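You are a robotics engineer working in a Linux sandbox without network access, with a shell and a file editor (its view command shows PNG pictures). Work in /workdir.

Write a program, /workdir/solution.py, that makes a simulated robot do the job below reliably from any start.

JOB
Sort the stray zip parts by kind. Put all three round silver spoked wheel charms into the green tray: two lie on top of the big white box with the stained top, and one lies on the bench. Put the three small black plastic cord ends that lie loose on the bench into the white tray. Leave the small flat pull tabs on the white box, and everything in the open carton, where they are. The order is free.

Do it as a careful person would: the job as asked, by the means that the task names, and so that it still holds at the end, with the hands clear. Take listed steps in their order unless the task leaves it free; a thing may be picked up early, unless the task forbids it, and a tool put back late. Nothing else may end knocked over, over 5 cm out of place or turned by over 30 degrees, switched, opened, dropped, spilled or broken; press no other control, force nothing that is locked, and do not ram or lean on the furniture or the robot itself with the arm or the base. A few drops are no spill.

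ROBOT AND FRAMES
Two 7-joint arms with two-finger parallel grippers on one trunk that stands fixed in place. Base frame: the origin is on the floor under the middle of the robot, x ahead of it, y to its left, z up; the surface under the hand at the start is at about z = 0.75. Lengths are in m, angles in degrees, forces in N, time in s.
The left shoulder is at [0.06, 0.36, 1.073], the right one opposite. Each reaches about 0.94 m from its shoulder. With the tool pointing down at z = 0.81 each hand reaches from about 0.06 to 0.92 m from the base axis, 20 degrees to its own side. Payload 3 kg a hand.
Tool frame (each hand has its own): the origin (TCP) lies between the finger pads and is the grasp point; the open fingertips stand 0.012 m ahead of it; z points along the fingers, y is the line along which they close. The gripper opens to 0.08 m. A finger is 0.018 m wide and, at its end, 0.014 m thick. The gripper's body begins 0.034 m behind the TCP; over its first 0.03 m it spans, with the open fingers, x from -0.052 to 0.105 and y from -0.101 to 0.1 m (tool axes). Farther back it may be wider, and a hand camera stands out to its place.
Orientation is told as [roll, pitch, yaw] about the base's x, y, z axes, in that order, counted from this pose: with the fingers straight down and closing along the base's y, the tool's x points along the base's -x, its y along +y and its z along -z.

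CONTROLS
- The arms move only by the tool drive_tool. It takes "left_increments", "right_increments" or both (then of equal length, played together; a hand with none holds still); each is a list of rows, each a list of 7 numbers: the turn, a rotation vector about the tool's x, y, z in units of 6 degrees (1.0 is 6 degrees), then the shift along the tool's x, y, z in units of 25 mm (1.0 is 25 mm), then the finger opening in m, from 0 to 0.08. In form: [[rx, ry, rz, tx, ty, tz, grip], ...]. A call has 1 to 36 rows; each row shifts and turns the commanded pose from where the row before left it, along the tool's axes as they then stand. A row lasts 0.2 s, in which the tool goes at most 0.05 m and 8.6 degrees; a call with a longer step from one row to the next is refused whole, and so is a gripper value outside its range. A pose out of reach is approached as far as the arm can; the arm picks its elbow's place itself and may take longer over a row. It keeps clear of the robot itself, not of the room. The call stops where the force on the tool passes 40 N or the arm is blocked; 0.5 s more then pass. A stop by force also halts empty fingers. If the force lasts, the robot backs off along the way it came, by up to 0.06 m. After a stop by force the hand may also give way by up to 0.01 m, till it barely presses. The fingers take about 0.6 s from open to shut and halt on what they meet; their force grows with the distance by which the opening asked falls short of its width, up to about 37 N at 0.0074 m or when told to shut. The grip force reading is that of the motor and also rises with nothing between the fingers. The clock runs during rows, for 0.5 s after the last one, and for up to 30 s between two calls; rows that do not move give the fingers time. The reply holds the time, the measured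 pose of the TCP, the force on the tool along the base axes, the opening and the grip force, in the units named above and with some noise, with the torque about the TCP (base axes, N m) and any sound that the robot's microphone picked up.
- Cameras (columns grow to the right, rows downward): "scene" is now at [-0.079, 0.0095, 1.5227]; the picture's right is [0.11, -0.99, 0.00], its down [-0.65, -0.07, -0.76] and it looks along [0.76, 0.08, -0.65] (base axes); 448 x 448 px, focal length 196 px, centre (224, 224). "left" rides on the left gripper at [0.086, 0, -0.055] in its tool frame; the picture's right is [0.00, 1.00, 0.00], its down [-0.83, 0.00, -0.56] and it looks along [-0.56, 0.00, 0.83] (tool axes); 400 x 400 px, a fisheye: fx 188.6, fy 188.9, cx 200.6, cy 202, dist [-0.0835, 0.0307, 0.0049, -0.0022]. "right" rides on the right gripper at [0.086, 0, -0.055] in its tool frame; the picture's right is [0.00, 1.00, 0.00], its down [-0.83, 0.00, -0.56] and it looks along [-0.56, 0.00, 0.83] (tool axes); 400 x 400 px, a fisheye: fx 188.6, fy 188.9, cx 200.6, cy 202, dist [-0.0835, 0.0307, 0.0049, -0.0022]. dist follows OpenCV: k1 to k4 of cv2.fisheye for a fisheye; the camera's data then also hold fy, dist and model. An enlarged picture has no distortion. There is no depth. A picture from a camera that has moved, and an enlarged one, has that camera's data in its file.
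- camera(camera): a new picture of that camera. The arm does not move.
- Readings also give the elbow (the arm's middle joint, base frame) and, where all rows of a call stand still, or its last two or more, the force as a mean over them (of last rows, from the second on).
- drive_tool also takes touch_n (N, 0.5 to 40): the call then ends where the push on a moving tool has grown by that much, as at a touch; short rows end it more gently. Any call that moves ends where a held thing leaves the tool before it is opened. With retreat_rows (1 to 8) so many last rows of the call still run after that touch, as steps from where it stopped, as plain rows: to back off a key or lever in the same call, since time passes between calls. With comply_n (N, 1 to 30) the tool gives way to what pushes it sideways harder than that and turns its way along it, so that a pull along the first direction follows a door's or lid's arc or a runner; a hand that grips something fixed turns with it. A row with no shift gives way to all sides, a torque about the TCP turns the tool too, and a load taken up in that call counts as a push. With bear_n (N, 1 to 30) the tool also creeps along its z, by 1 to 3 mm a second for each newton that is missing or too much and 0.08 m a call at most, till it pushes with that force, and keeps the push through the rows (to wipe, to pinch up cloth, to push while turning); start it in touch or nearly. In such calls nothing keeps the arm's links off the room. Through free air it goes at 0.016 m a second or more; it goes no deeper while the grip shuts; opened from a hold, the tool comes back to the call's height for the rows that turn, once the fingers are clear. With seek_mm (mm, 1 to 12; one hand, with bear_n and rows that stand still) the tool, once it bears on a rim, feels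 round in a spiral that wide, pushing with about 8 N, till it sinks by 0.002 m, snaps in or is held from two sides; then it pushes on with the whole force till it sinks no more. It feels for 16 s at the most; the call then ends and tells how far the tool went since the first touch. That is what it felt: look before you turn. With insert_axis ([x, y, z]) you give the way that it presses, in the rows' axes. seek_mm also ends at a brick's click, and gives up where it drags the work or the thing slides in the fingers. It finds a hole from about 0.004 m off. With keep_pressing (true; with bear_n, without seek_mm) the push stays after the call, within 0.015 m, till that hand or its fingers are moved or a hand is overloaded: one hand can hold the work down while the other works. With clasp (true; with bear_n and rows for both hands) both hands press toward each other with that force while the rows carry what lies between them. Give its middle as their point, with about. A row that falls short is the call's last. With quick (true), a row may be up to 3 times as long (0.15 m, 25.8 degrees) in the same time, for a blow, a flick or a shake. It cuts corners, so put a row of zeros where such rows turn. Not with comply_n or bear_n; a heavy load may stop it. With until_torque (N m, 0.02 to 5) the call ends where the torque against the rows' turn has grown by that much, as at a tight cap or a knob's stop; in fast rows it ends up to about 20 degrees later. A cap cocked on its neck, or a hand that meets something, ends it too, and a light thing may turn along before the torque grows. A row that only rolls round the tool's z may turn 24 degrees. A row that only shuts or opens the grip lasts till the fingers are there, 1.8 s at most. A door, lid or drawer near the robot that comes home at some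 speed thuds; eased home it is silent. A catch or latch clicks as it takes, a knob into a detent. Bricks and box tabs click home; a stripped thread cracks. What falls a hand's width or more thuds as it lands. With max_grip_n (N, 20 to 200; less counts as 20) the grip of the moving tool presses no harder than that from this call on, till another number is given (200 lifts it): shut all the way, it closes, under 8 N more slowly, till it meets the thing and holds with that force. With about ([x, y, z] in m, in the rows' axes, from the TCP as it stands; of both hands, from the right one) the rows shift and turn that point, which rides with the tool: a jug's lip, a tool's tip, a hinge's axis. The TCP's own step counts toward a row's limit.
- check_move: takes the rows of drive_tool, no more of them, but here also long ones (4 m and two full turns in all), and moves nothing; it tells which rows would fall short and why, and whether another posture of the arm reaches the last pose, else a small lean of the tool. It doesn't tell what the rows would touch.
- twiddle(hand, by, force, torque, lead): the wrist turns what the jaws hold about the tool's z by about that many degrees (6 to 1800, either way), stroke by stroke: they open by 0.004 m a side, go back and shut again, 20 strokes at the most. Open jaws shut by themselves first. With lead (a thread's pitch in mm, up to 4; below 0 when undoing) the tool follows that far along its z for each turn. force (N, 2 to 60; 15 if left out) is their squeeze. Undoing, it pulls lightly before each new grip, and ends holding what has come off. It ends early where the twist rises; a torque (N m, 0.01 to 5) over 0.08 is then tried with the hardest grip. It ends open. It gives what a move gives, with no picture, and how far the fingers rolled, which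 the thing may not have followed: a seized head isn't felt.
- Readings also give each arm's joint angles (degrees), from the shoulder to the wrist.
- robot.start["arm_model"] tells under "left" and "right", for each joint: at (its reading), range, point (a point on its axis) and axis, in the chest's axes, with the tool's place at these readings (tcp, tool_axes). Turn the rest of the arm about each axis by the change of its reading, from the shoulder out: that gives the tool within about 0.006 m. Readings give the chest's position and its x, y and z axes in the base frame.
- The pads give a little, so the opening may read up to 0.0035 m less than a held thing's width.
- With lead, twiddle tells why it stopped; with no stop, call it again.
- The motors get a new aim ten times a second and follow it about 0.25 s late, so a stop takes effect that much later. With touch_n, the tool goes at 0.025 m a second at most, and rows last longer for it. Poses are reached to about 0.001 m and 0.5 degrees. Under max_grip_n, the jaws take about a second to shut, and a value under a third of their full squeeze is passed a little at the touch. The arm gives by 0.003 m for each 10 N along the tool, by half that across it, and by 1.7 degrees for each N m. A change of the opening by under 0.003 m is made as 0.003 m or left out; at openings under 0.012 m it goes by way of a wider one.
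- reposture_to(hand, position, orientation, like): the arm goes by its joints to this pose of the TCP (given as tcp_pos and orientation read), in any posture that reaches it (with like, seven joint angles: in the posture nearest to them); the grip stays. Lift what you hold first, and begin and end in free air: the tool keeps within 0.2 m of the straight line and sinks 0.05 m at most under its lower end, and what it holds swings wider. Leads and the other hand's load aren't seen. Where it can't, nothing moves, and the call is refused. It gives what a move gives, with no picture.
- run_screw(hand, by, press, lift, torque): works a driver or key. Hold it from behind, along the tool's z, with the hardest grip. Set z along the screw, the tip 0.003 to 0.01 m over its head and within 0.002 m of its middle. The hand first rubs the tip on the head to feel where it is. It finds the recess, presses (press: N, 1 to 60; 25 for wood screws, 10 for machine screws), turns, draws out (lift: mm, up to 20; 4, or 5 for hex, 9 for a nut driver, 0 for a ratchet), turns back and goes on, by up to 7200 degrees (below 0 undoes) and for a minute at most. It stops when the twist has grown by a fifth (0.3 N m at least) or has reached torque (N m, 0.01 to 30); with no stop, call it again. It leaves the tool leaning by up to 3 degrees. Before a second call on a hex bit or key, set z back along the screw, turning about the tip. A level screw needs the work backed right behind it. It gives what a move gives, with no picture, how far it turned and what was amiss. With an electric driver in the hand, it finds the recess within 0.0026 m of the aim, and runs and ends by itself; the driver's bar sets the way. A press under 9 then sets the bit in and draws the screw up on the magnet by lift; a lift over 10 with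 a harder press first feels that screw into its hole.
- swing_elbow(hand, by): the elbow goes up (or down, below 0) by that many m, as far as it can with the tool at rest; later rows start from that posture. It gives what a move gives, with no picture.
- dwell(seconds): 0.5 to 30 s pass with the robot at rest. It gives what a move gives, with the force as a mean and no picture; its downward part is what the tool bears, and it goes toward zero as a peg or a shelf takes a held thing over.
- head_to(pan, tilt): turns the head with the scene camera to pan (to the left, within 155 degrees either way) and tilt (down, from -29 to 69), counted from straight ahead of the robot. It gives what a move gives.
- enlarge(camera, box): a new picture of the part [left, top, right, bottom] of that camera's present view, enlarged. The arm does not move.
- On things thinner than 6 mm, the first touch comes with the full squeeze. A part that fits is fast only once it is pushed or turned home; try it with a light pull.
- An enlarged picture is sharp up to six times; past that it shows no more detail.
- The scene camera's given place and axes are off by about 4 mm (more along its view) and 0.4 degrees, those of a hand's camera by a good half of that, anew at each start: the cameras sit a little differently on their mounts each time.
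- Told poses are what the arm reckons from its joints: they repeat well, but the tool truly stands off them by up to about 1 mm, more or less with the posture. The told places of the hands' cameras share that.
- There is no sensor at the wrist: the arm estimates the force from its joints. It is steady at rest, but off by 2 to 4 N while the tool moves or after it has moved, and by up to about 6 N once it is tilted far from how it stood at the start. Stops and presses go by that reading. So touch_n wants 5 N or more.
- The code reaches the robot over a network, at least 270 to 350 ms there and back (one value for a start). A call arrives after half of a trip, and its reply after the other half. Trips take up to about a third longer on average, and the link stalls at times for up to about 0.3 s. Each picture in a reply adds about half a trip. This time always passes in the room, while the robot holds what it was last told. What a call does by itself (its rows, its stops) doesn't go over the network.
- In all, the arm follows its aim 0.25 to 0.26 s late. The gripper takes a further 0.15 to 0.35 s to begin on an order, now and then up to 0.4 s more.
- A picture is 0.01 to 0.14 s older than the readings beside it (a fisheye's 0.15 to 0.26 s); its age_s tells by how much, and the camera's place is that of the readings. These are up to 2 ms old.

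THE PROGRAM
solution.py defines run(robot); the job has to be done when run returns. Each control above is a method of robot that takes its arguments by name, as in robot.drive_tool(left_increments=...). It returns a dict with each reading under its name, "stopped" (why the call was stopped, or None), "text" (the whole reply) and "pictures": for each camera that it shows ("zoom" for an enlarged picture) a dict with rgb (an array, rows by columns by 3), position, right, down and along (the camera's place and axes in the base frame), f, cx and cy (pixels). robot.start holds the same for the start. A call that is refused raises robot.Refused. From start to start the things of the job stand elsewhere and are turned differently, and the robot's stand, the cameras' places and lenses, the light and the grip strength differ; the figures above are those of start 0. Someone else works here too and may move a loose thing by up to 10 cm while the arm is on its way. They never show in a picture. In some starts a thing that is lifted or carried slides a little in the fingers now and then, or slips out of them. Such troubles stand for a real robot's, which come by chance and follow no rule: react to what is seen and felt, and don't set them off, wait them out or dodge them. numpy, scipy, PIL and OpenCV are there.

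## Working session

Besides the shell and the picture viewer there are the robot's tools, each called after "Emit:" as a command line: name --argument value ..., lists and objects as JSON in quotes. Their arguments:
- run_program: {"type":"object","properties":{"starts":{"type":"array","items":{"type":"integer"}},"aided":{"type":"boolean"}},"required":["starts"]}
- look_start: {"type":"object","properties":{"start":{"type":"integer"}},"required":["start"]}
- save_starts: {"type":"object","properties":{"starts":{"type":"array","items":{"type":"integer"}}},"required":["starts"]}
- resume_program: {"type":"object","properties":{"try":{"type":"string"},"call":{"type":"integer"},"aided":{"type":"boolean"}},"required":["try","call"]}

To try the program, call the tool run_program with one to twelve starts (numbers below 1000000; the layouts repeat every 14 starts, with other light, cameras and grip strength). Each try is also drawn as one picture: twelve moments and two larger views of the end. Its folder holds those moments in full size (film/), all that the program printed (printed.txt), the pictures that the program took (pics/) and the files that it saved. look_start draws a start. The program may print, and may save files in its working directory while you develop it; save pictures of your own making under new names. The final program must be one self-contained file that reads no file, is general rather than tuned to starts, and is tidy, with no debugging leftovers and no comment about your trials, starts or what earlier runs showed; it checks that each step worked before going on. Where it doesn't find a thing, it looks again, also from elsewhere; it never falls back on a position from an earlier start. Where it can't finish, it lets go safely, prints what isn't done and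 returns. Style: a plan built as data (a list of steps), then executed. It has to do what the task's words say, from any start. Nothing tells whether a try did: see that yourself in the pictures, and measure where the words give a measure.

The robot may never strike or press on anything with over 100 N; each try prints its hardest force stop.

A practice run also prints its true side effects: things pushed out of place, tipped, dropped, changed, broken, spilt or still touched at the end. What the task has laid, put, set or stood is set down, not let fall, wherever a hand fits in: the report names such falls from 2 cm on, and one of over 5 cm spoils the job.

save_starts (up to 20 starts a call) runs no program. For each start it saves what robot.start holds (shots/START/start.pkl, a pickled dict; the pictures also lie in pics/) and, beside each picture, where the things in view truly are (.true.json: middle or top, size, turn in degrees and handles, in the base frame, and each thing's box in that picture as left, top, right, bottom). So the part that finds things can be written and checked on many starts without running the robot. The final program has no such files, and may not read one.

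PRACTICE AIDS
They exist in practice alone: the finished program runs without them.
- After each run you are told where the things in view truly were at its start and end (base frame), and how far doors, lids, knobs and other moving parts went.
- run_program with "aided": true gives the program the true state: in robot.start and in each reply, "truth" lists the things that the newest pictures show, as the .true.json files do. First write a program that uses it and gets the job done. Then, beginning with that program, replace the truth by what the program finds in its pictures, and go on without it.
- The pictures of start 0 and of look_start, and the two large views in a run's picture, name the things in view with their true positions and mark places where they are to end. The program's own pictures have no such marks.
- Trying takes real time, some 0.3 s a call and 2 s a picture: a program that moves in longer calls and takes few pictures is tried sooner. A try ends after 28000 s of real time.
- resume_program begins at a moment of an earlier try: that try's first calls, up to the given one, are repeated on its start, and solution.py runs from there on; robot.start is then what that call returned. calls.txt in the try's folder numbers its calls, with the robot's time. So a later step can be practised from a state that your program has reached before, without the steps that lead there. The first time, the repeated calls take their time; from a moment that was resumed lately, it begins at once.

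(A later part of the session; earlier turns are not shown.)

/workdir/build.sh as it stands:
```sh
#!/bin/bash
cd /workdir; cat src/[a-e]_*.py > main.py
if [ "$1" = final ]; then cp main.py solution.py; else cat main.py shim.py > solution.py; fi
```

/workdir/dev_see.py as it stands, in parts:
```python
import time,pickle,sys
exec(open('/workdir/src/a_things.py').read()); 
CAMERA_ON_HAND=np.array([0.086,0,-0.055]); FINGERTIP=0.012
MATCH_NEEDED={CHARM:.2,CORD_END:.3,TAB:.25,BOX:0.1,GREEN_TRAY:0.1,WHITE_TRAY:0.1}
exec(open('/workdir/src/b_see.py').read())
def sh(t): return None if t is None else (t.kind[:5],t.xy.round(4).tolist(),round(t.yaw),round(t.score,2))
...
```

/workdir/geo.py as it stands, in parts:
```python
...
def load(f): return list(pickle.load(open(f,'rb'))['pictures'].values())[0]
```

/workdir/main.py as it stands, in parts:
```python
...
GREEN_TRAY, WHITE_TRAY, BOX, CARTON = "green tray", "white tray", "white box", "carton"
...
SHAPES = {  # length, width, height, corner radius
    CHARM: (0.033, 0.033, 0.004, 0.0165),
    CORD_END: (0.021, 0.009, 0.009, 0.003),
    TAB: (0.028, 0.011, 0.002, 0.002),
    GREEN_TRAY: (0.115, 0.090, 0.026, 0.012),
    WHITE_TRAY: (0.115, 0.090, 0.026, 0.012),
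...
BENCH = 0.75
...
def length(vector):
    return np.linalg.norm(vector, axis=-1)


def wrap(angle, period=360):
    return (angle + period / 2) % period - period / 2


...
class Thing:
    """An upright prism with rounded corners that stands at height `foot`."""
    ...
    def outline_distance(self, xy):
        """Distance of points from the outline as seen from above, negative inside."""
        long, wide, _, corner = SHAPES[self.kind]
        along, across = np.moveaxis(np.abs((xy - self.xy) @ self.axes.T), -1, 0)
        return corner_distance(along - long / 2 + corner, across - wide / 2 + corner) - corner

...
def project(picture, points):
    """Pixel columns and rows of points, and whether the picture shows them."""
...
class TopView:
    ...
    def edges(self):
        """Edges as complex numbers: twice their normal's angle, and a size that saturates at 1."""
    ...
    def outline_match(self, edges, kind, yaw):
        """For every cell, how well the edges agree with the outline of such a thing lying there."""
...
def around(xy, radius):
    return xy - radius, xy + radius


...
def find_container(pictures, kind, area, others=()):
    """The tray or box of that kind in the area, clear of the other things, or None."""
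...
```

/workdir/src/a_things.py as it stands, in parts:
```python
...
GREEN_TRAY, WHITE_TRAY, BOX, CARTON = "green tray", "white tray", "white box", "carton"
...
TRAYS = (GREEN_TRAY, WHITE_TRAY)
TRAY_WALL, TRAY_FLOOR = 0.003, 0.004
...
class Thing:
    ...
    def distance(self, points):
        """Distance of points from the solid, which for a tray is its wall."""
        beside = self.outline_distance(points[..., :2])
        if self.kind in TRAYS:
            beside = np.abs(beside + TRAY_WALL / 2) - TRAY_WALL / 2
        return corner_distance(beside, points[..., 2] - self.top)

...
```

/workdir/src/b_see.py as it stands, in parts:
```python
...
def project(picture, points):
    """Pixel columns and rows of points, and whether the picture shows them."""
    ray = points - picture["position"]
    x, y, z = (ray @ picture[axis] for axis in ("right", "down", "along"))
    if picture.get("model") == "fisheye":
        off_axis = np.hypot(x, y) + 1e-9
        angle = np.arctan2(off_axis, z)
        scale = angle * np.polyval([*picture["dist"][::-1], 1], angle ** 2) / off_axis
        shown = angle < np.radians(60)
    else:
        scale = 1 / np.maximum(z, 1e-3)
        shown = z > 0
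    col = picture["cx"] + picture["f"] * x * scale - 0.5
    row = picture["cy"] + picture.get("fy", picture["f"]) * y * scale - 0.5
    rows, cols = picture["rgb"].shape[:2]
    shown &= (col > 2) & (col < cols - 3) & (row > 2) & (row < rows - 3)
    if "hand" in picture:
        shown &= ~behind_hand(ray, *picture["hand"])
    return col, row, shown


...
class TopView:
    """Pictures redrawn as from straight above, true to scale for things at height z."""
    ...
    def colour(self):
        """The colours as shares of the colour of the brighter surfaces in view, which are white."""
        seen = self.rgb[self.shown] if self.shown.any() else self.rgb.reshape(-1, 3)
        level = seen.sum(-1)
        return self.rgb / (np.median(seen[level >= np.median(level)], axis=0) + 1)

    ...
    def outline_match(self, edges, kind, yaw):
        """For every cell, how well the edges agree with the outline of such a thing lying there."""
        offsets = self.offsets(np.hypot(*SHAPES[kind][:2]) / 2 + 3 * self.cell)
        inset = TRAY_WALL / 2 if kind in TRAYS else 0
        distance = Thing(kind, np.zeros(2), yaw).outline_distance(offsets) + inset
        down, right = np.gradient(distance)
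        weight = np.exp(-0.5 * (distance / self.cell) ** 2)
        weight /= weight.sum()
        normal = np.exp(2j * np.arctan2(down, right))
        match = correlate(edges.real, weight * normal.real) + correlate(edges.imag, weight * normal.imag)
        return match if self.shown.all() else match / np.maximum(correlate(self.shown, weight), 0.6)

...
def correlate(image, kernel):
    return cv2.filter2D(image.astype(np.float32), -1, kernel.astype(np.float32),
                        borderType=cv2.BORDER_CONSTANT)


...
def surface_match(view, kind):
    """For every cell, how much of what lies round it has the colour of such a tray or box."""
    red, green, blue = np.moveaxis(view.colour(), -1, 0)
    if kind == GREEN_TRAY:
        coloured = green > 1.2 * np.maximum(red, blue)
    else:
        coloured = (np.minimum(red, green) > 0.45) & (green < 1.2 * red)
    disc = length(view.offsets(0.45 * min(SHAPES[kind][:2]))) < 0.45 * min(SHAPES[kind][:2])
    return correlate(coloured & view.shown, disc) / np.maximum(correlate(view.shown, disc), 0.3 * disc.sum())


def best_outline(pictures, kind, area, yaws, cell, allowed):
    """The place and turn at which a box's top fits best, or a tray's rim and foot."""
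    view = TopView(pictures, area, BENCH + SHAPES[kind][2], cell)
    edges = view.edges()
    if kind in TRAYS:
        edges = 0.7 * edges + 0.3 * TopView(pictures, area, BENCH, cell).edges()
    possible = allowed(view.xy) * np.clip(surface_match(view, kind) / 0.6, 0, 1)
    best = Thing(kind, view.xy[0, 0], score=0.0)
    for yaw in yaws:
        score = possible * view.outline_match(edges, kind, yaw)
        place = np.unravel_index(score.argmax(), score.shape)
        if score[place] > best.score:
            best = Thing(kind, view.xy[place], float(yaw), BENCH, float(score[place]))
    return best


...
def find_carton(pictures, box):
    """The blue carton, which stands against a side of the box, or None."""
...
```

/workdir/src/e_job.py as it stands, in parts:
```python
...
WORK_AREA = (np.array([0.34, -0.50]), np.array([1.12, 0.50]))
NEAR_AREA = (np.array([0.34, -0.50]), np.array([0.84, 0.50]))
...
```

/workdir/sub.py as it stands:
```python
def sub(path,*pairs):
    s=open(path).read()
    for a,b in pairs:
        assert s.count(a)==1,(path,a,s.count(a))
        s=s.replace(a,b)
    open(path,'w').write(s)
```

View /workdir/pics/t7.png

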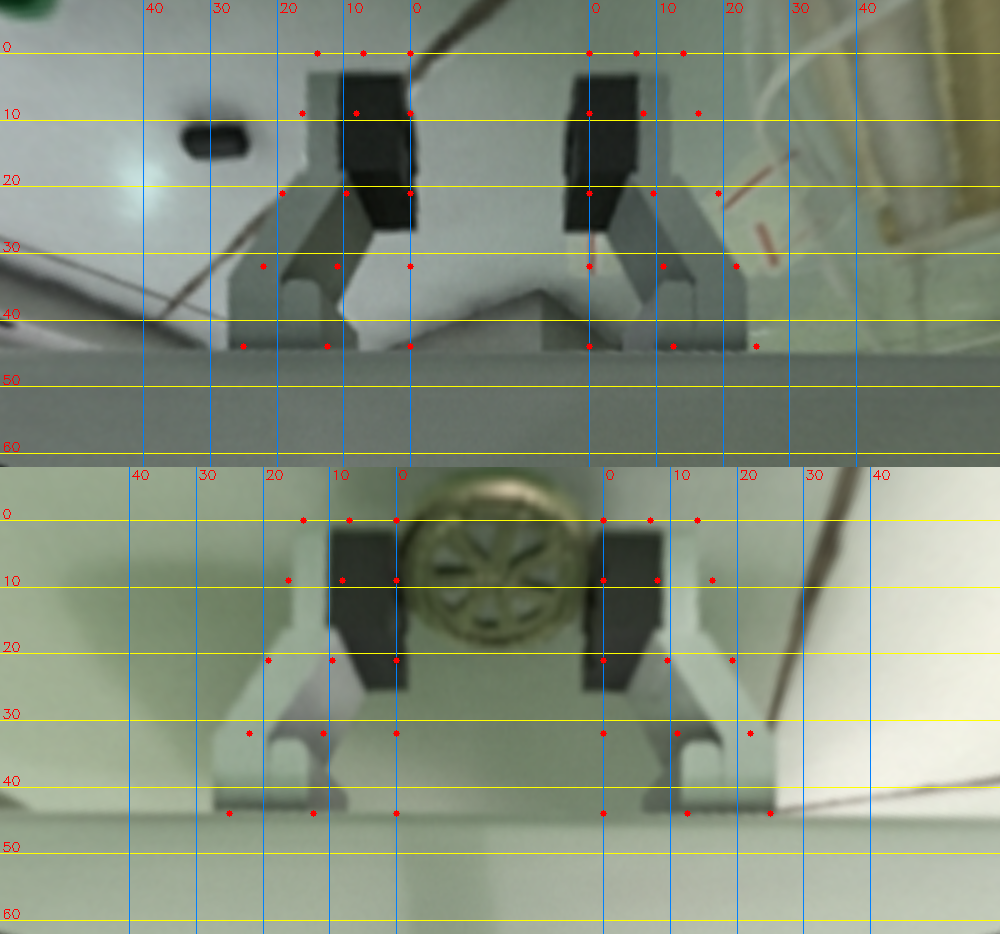

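```bash
cd /workdir && cat > t8.py <<'E'
import pickle,glob,sys,numpy as np
from multiprocessing import Pool
from main import *
NAME={GREEN_TRAY:'green sorting tray',WHITE_TRAY:'white sorting tray'}
def cases():
    out=[]
    for d in sorted(glob.glob('runs/0[01][0-9]_*/log.pkl')):
        if int(d[5:8])<9: continue
        L=pickle.load(open(d,'rb')); last={}
        for e in L:
            for t in e['truth']: last[t['name']]=t
            if e['kind']=='hand' and e.get('floor')==BENCH:
                k=[Thing(*t) for t in pickle.loads(e['scene'])[:4]]
                for i in(2,3):
                    tr=last[NAME[k[i].kind]]
                    if k[i].outline_distance(e['xy'])<.1: out.append((d[5:-8],e['n'],e['pictures'],k[i],[o for o in k if o is not k[i]],np.array(tr['centre'][:2]),tr['yaw'],length(e['xy']-k[i].xy)<1e-6))
    return out
def share(p,t):
    pts=t.xy+np.array([[a*.0575,b*.045] for a,b in [(x,s) for x in np.linspace(-1,1,9) for s in(-1,1)]+[(s,y) for y in np.linspace(-1,1,7) for s in(-1,1)]])@t.axes
    return project(p,np.c_[pts,0*pts[:,0]+t.top])[2].mean()
def one(c):
    d,n,P,t,oth,xy,yaw,target=c
    f=find_container(P,t.kind,around(t.xy,.19),oth)
    return (d,n,t.kind[0],target,share(P[0],t),share(P[0],f) if f else 0,f.score if f else 0,length(f.xy-xy) if f else -1,wrap(f.yaw-yaw,180) if f else 0,length(t.xy-xy))
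if __name__=='__main__':
    C=cases(); print(len(C))
    with Pool(2) as p: R=p.map(one,C)
    pickle.dump(R,open('pics/t8.pkl','wb'))
    for r in R:
        if r[7]<0 or r[7]>.0065 or abs(r[8])>4: print(r[0],r[1],r[2],'T' if r[3] else '-','bel.share %.2f found.share %.2f score %.2f err %.4f yaw %.0f prior %.3f'%r[4:])
    for k in 'gw':
        for tg in(True,False):
            ok=[r for r in R if r[2]==k and r[3]==tg and 0<=r[7]<.02]
            print(k,tg,len(ok),'score',np.percentile([r[6] for r in ok],[0,5,50]).round(2),'err',np.percentile([r[7] for r in ok],[50,90,100]).round(4),'share',np.percentile([r[5] for r in ok],[0,5,50]).round(2))
E
export OMP_NUM_THREADS=1; time python t8.py
python - <<'E'
import pickle,glob,numpy as np
for d in sorted(glob.glob('/workdir/runs/01[01]_*/log.pkl')):
    L=pickle.load(open(d,'rb')); s=d[14:-8]
    for nm in('green sorting tray','white sorting tray'):
        T=[t for e in L for t in e['truth'] if t['name']==nm]
        s+='  %s %s %.0f'%(nm[0],np.round(np.array(T[-1]['centre'][:2])-T[0]['centre'][:2],3),T[-1]['yaw']-T[0]['yaw'])
    print(s)
E
```

```text
163
009_start0 61 g - bel.share 0.00 found.share 0.00 score 0.00 err -1.0000 yaw 0 prior 0.001
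010_start12 59 g - bel.share 0.00 found.share 0.00 score 0.00 err -1.0000 yaw 0 prior 0.002
010_start6 98 g T bel.share 0.81 found.share 0.00 score 0.00 err -1.0000 yaw 0 prior 0.003
010_start6 122 g - bel.share 0.16 found.share 0.00 score 0.00 err -1.0000 yaw 0 prior 0.003
010_start6 137 g - bel.share 0.34 found.share 0.00 score 0.00 err -1.0000 yaw 0 prior 0.003
011_start1 15 g - bel.share 0.56 found.share 0.00 score 0.00 err -1.0000 yaw 0 prior 0.012
011_start1 38 g T bel.share 0.72 found.share 0.00 score 0.00 err -1.0000 yaw 0 prior 0.002
011_start1 58 g T bel.share 0.84 found.share 0.00 score 0.00 err -1.0000 yaw 0 prior 0.000
011_start10 68 g T bel.share 0.81 found.share 0.00 score 0.00 err -1.0000 yaw 0 prior 0.003
011_start10 79 w - bel.share 0.00 found.share 0.00 score 0.00 err -1.0000 yaw 0 prior 0.062
011_start10 86 w T bel.share 0.84 found.share 0.69 score 0.60 err 0.0066 yaw 0 prior 0.062
011_start10 88 w T bel.share 0.84 found.share 0.00 score 0.00 err -1.0000 yaw 0 prior 0.007
011_start10 92 w T bel.share 0.84 found.share 0.00 score 0.00 err -1.0000 yaw 0 prior 0.003
011_start10 103 w - bel.share 0.00 found.share 0.00 score 0.00 err -1.0000 yaw 0 prior 0.004
011_start10 117 w - bel.share 0.47 found.share 0.00 score 0.00 err -1.0000 yaw 0 prior 0.001
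011_start11 65 g T bel.share 0.91 found.share 0.00 score 0.00 err -1.0000 yaw 0 prior 0.013
011_start11 67 g T bel.share 1.00 found.share 0.00 score 0.00 err -1.0000 yaw 0 prior 0.013
011_start11 86 w - bel.share 0.00 found.share 0.62 score 0.61 err 0.1040 yaw 2 prior 0.011
011_start11 94 g T bel.share 0.91 found.share 0.00 score 0.00 err -1.0000 yaw 0 prior 0.014
011_start11 96 g T bel.share 1.00 found.share 0.00 score 0.00 err -1.0000 yaw 0 prior 0.014
011_start11 190 g T bel.share 0.91 found.share 0.00 score 0.00 err -1.0000 yaw 0 prior 0.013
011_start11 192 g T bel.share 1.00 found.share 0.00 score 0.00 err -1.0000 yaw 0 prior 0.013
011_start11 219 g T bel.share 0.91 found.share 0.00 score 0.00 err -1.0000 yaw 0 prior 0.014
011_start11 221 g T bel.share 1.00 found.share 0.00 score 0.00 err -1.0000 yaw 0 prior 0.014
011_start11 248 g T bel.share 0.91 found.share 0.00 score 0.00 err -1.0000 yaw 0 prior 0.014
011_start11 250 g T bel.share 1.00 found.share 0.00 score 0.00 err -1.0000 yaw 0 prior 0.014
011_start11 286 w - bel.share 0.47 found.share 0.00 score 0.00 err -1.0000 yaw 0 prior 0.002
011_start11 302 w - bel.share 0.69 found.share 0.56 score 0.73 err 0.0072 yaw -3 prior 0.002
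011_start13 14 g - bel.share 0.38 found.share 0.50 score 0.60 err 0.0163 yaw 89 prior 0.011
011_start13 61 g - bel.share 0.28 found.share 0.00 score 0.00 err -1.0000 yaw 0 prior 0.002
011_start13 68 w T bel.share 0.97 found.share 0.69 score 0.59 err 0.0076 yaw -2 prior 0.014
011_start13 113 g - bel.share 0.59 found.share 0.59 score 0.72 err 0.0076 yaw 0 prior 0.010
011_start13 120 w T bel.share 0.91 found.share 0.69 score 0.58 err 0.0076 yaw -3 prior 0.014
011_start13 123 w T bel.share 0.94 found.share 0.00 score 0.00 err -1.0000 yaw 0 prior 0.008
011_start13 127 w T bel.share 0.91 found.share 0.00 score 0.00 err -1.0000 yaw 0 prior 0.002
011_start2 13 g - bel.share 0.47 found.share 0.59 score 0.70 err 0.0165 yaw -88 prior 0.004
011_start2 96 g T bel.share 0.78 found.share 0.00 score 0.00 err -1.0000 yaw 0 prior 0.004
011_start2 98 g T bel.share 1.00 found.share 0.00 score 0.00 err -1.0000 yaw 0 prior 0.004
011_start2 141 w T bel.share 0.97 found.share 0.84 score 0.55 err 0.0082 yaw -2 prior 0.005
011_start2 150 g - bel.share 0.72 found.share 0.72 score 0.66 err 0.0082 yaw 0 prior 0.001
011_start3 22 g T bel.share 0.91 found.share 0.66 score 0.65 err 0.0090 yaw 0 prior 0.009
011_start3 68 w T bel.share 0.81 found.share 0.66 score 0.60 err 0.0088 yaw 1 prior 0.008
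011_start4 69 g - bel.share 0.00 found.share 0.00 score 0.00 err -1.0000 yaw 0 prior 0.002
011_start4 84 w - bel.share 0.44 found.share 0.59 score 0.70 err 0.0349 yaw 1 prior 0.004
011_start5 14 w - bel.share 0.69 found.share 0.75 score 0.58 err 0.0101 yaw 1 prior 0.012
011_start5 62 g - bel.share 0.00 found.share 0.00 score 0.00 err -1.0000 yaw 0 prior 0.003
011_start7 13 w - bel.share 0.00 found.share 0.00 score 0.00 err -1.0000 yaw 0 prior 0.009
011_start7 65 g T bel.share 0.91 found.share 0.00 score 0.00 err -1.0000 yaw 0 prior 0.003
011_start7 70 g T bel.share 0.91 found.share 0.00 score 0.00 err -1.0000 yaw 0 prior 0.004
011_start7 79 g - bel.share 0.78 found.share 0.75 score 0.70 err 0.0087 yaw -1 prior 0.004
011_start7 101 w T bel.share 0.84 found.share 0.00 score 0.00 err -1.0000 yaw 0 prior 0.005
011_start8 55 g T bel.share 0.91 found.share 0.00 score 0.00 err -1.0000 yaw 0 prior 0.004
011_start8 86 g - bel.share 0.50 found.share 0.00 score 0.00 err -1.0000 yaw 0 prior 0.002
g True 44 score [0.59 0.66 0.82] err [0.0022 0.0039 0.009 ] share [0.59 0.72 0.91]
g False 14 score [0.6  0.63 0.72] err [0.0038 0.014  0.0165] share [0.5  0.5  0.64]
w True 50 score [0.55 0.56 0.63] err [0.0024 0.0058 0.0088] share [0.62 0.69 0.88]
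w False 15 score [0.58 0.6  0.75] err [0.0025 0.0063 0.0101] share [0.44 0.5  0.62]
010_start12  g [0. 0.] 0  w [-0.002  0.   ] -1
010_start6  g [ 0.    -0.001] 0  w [0.002 0.001] 0
011_start1  g [0. 0.] 0  w [ 0.002 -0.002] 0
011_start10  g [0.001 0.   ] 0  w [0.026 0.06 ] 2
011_start11  g [0.    0.001] -1  w [0.    0.006] 1
011_start13  g [0.001 0.   ] 0  w [ 0.002 -0.001] 0
011_start2  g [0.    0.001] 1  w [ 0.    -0.001] -2
011_start3  g [0.    0.002] -1  w [0.003 0.   ] -1
011_start4  g [0.002 0.001] -1  w [0.    0.002] 2
011_start5  g [ 0.002 -0.001] 0  w [0.002 0.005] 0
011_start7  g [0.001 0.   ] 0  w [0. 0.] 0
011_start8  g [0. 0.] 0  w [0.002 0.   ] 1
011_start9  g [0. 0.] 0  w [0.001 0.   ] 1
real	2m12.485s
user	4m15.924s
sys	0m1.492s
```

```bash
cd /workdir && cat > t9.py <<'E'
import sys,cv2
from t8 import *
import os
if not os.path.exists('pics/cases.pkl'): pickle.dump(cases(),open('pics/cases.pkl','wb'))
C=pickle.load(open('pics/cases.pkl','rb'))
ims=[]
for a in sys.argv[1:]:
    s,n=a.split(':'); c=[c for c in C if c[0].endswith('start'+s) and c[1]==int(n)][0]
    d,n,P,t,oth,xy,yaw,target=c
    v=TopView(P,around(xy,.085),t.top,.0005); im=(v.rgb*(.4+.6*v.shown[...,None]))[:,:,::-1].astype(np.uint8).copy()[:340,:340]
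    o=np.abs(Thing(t.kind,xy,yaw).outline_distance(v.xy))[:340,:340]<.0003
    o&=(np.indices(o.shape).sum(0)//6%2==0); im[o]=(0,0,255)
    cv2.circle(im,tuple(((P[0]['position'][:2]-v.low)/.0005).astype(int)),3,(255,0,0),-1)
    im=im[::-1].copy(); cv2.putText(im,a+' h%.3f'%(P[0]['position'][2]-t.top),(3,14),0,.5,(0,255,255)); ims.append(im)
while len(ims)%4: ims.append(0*ims[0])
cv2.imwrite('pics/t9.png',np.vstack([np.hstack(ims[i:i+4]) for i in range(0,len(ims),4)]))
E
python t9.py 1:38 10:88 13:68 13:123 2:141 3:22 3:68 7:101 7:65 8:55 5:14 4:84
```

```text
(no output)
```

View /workdir/pics/t9.png

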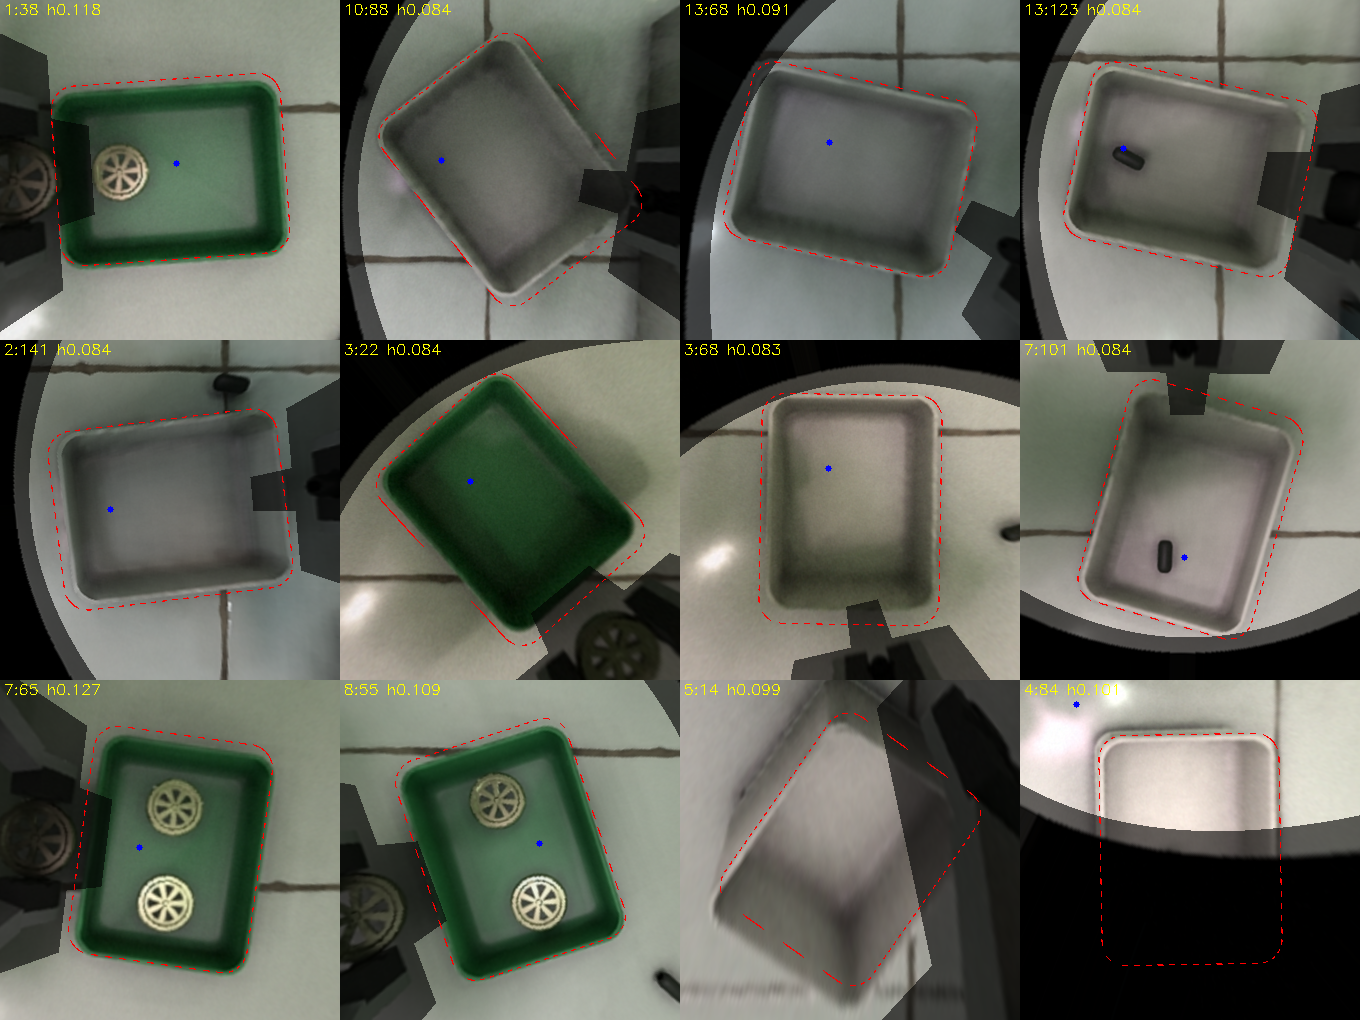

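```bash
cd /workdir && cat > t10.py <<'E'
from t8 import *
import main
C=[c for c in pickle.load(open('pics/cases.pkl','rb')) if share(c[2][0],Thing(c[3].kind,c[5],c[6]))>.7]
def f(c):
    d,n,P,t,oth,xy,yaw,target=c; out={}
    for z in (.770,.772,.774,.776):
        v=TopView(P,around(xy,.09),z); e=v.edges(); near=length(v.xy-xy)<.007
        for ds in (0,.002,.004,.006):
            main.SHAPES[t.kind]=(.118-ds,.093-ds,.026,.012)
            s=v.outline_match(e,t.kind,yaw)*near; i=np.unravel_index(s.argmax(),s.shape)
            out[z,ds]=(s[i],length(v.xy[i]-xy))
    main.SHAPES[t.kind]=(.115,.09,.026,.012)
    return t.kind[0],out
if __name__=='__main__':
    with Pool(2) as p: R=p.map(f,C)
    for k in 'gw':
        print(k,sum(r[0]==k for r in R))
        for z in (.770,.772,.774,.776):
            print(z,[ '%.3f: %.2f/%.4f'%(.115-ds,*np.mean([r[1][z,ds] for r in R if r[0]==k],0)) for ds in (0,.002,.004,.006)])
E
export OMP_NUM_THREADS=1; time python t10.py
```

```text
g 68
0.77 ['0.115: 0.90/0.0024', '0.113: 0.87/0.0026', '0.111: 0.83/0.0033', '0.109: 0.78/0.0046']
0.772 ['0.115: 0.92/0.0023', '0.113: 0.91/0.0023', '0.111: 0.88/0.0025', '0.109: 0.82/0.0033']
0.774 ['0.115: 0.90/0.0021', '0.113: 0.92/0.0023', '0.111: 0.91/0.0022', '0.109: 0.88/0.0025']
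0.776 ['0.115: 0.86/0.0023', '0.113: 0.91/0.0022', '0.111: 0.93/0.0023', '0.109: 0.91/0.0023']
w 58
0.77 ['0.115: 0.77/0.0028', '0.113: 0.76/0.0029', '0.111: 0.71/0.0032', '0.109: 0.67/0.0037']
0.772 ['0.115: 0.76/0.0027', '0.113: 0.78/0.0025', '0.111: 0.76/0.0027', '0.109: 0.72/0.0029']
0.774 ['0.115: 0.70/0.0032', '0.113: 0.77/0.0024', '0.111: 0.79/0.0023', '0.109: 0.77/0.0025']
0.776 ['0.115: 0.63/0.0040', '0.113: 0.70/0.0029', '0.111: 0.77/0.0022', '0.109: 0.79/0.0022']
real	1m6.274s
user	2m7.784s
sys	0m0.402s
```

```bash
cd /workdir && cat > t11.py <<'E'
from t8 import *
C=[c for c in pickle.load(open('pics/cases.pkl','rb')) if share(c[2][0],Thing(c[3].kind,c[5],c[6]))>.7]
R={'g':[],'w':[]}
for d,n,P,t,oth,xy,yaw,target in C:
    v=TopView(P,around(xy,.19),t.top,.0025); r,g,b=np.moveaxis(v.colour(),-1,0); ratio=g/(np.maximum(r,b)+1e-3)
    row=[]
    for rad in(.04,.055):
        m=(length(v.xy-xy)<rad)&v.shown
        row+=[(ratio[m]>th).mean() for th in(1.08,1.14,1.2)]
    m=(length(v.xy-xy)<.04)&v.shown; row.append(((np.minimum(r,g)>.45)&(g<1.2*r))[m].mean()); row.append(((np.minimum(r,g)>.3)&(g<1.2*r))[m].mean())
    R[t.kind[0]].append(row)
for k in R: print(k);print(np.percentile(R[k],[0,5,50,95,100],axis=0).round(2))
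E
python t11.py
```

```text
g
[[0.69 0.58 0.21 0.72 0.64 0.39 0.   0.  ]
 [0.73 0.63 0.37 0.76 0.68 0.49 0.   0.  ]
 [0.87 0.81 0.68 0.84 0.79 0.7  0.13 0.2 ]
 [1.   1.   1.   0.97 0.94 0.91 0.32 0.33]
 [1.   1.   1.   1.   0.96 0.95 0.33 0.37]]
w
[[0.   0.   0.   0.   0.   0.   0.38 0.84]
 [0.   0.   0.   0.   0.   0.   0.52 0.89]
 [0.   0.   0.   0.   0.   0.   0.88 0.98]
 [0.07 0.   0.   0.07 0.   0.   1.   1.  ]
 [0.31 0.03 0.01 0.37 0.02 0.   1.   1.  ]]
```

```bash
cd /workdir && python - <<'E'
from sub import sub
sub('src/a_things.py',
('''        """Distance of points from the solid, which for a tray is its wall."""
        beside = self.outline_distance(points[..., :2])
        if self.kind in TRAYS:
            beside = np.abs(beside + TRAY_WALL / 2) - TRAY_WALL / 2
''','''        """Distance of sets of points from the solid; a set within a tray is measured against its wall."""
        beside = self.outline_distance(points[..., :2])
        if self.kind in TRAYS:
            beside = np.where(beside.mean(-1, keepdims=True) < 0, -TRAY_WALL - beside, beside)
'''))
sub('src/b_see.py',
("inset = TRAY_WALL / 2 if kind in TRAYS else 0","inset = 0.75 * TRAY_WALL if kind in TRAYS else 0"),
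("np.maximum(correlate(self.shown, weight), 0.6)","np.maximum(correlate(self.shown, weight), 0.8)"),
('''    if kind == GREEN_TRAY:
        coloured = green > 1.2 * np.maximum(red, blue)
    else:
        coloured = (np.minimum(red, green) > 0.45) & (green < 1.2 * red)
''','''    coloured = green > 1.12 * np.maximum(red, blue)
    if kind != GREEN_TRAY:
        coloured = ~coloured & (np.minimum(red, green) > 0.3)
'''),
('''    """The place and turn at which a box's top fits best, or a tray's rim and foot."""''','''    """The place and turn at which the top of a box, or the rim of a tray, fits best."""'''),
('''    if kind in TRAYS:
        edges = 0.7 * edges + 0.3 * TopView(pictures, area, BENCH, cell).edges()
''',''))
E
./build.sh; cat > t12.py <<'E'
from t8 import *
def surveys():
    out=[]
    for d in sorted(glob.glob('runs/0[01][0-9]_*/log.pkl')):
        if int(d[5:8])<9: continue
        L=[e for e in pickle.load(open(d,'rb')) if e['kind']=='survey']
        for e in [L[0],L[-1]]: out.append((d[5:-8],e['n'],e['pictures'],{t['name']:t for t in e['truth']}))
    return out
def one(c):
    d,n,P,T=c
    box=find_container(P,BOX,WORK_AREA); carton=box and find_carton(P,box)
    g=carton and find_container(P,GREEN_TRAY,NEAR_AREA,[box,carton]); w=g and find_container(P,WHITE_TRAY,NEAR_AREA,[box,carton,g])
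    s='%s %d'%(d,n)
    for f,nm in((box,[k for k in T if 'box' in k and 'white' in k][0]),(g,NAME[GREEN_TRAY]),(w,NAME[WHITE_TRAY])):
        s+=' | %s'%('%.2f %s %.0f'%(f.score,((f.xy-T[nm]['centre'][:2])*1000).round(),wrap(f.yaw-T[nm]['yaw'],180)) if f else None)
    return s
if __name__=='__main__':
    with Pool(2) as p: print('\n'.join(p.map(one,surveys())))
E
export OMP_NUM_THREADS=1; python t8.py; python t12.py
```

```text
163
009_start0 61 g - bel.share 0.00 found.share 0.00 score 0.00 err -1.0000 yaw 0 prior 0.001
010_start12 59 g - bel.share 0.00 found.share 0.00 score 0.00 err -1.0000 yaw 0 prior 0.002
010_start12 74 w - bel.share 0.44 found.share 0.00 score 0.00 err -1.0000 yaw 0 prior 0.004
010_start6 122 g - bel.share 0.16 found.share 0.00 score 0.00 err -1.0000 yaw 0 prior 0.003
010_start6 137 g - bel.share 0.34 found.share 0.00 score 0.00 err -1.0000 yaw 0 prior 0.003
011_start1 15 g - bel.share 0.56 found.share 0.00 score 0.00 err -1.0000 yaw 0 prior 0.012
011_start1 83 g - bel.share 0.62 found.share 0.84 score 0.66 err 0.0120 yaw 89 prior 0.001
011_start10 79 w - bel.share 0.00 found.share 0.00 score 0.00 err -1.0000 yaw 0 prior 0.062
011_start10 86 w T bel.share 0.84 found.share 0.69 score 0.61 err 0.0067 yaw 1 prior 0.062
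011_start10 103 w - bel.share 0.00 found.share 0.00 score 0.00 err -1.0000 yaw 0 prior 0.004
011_start10 117 w - bel.share 0.47 found.share 0.66 score 0.62 err 0.1239 yaw -37 prior 0.001
011_start11 86 w - bel.share 0.00 found.share 0.62 score 0.55 err 0.1060 yaw 3 prior 0.011
011_start11 286 w - bel.share 0.47 found.share 0.00 score 0.00 err -1.0000 yaw 0 prior 0.002
011_start13 14 g - bel.share 0.38 found.share 0.50 score 0.55 err 0.0175 yaw 89 prior 0.011
011_start13 61 g - bel.share 0.28 found.share 0.00 score 0.00 err -1.0000 yaw 0 prior 0.002
011_start13 113 g - bel.share 0.59 found.share 0.59 score 0.69 err 0.0080 yaw 0 prior 0.010
011_start2 13 g - bel.share 0.47 found.share 0.56 score 0.64 err 0.0144 yaw -90 prior 0.004
011_start2 117 g - bel.share 0.50 found.share 0.53 score 0.56 err 0.0075 yaw -2 prior 0.004
011_start2 150 g - bel.share 0.72 found.share 0.72 score 0.60 err 0.0088 yaw 1 prior 0.001
011_start4 69 g - bel.share 0.00 found.share 0.00 score 0.00 err -1.0000 yaw 0 prior 0.002
011_start4 84 w - bel.share 0.44 found.share 0.59 score 0.66 err 0.1686 yaw -2 prior 0.004
011_start4 91 w T bel.share 0.84 found.share 0.72 score 0.68 err 0.0216 yaw 0 prior 0.035
011_start5 14 w - bel.share 0.69 found.share 0.75 score 0.63 err 0.0115 yaw 3 prior 0.012
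011_start5 62 g - bel.share 0.00 found.share 0.00 score 0.00 err -1.0000 yaw 0 prior 0.003
011_start7 13 w - bel.share 0.00 found.share 0.00 score 0.00 err -1.0000 yaw 0 prior 0.009
011_start7 79 g - bel.share 0.78 found.share 0.81 score 0.84 err 0.0103 yaw 0 prior 0.004
011_start8 86 g - bel.share 0.50 found.share 0.00 score 0.00 err -1.0000 yaw 0 prior 0.002
g True 63 score [0.62 0.86 0.96] err [0.0021 0.0038 0.0052] share [0.59 0.72 0.91]
g False 14 score [0.55 0.55 0.72] err [0.006  0.0137 0.0175] share [0.5  0.52 0.69]
w True 54 score [0.58 0.63 0.78] err [0.0021 0.0035 0.0067] share [0.69 0.74 0.88]
w False 14 score [0.58 0.59 0.69] err [0.0026 0.0045 0.0115] share [0.53 0.53 0.69]multiprocessing.pool.RemoteTraceback: 
"""
Traceback (most recent call last):
  File "/workdir/t12.py", line 14, in one
    for f,nm in((box,[k for k in T if 'box' in k and 'white' in k][0]),(g,NAME[GREEN_TRAY]),(w,NAME[WHITE_TRAY])):
                     ~~~~~~~~~~~~~~~~~~~~~~~~~~~~~~~~~~~~~~~~~~~~~^^^
IndexError: list index out of range
"""

The above exception was the direct cause of the following exception:

Traceback (most recent call last):
  File "/workdir/t12.py", line 18, in <module>
    with Pool(2) as p: print('\n'.join(p.map(one,surveys())))
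                                       ~~~~~^^^^^^^^^^^^^^^
IndexError: list index out of range
```

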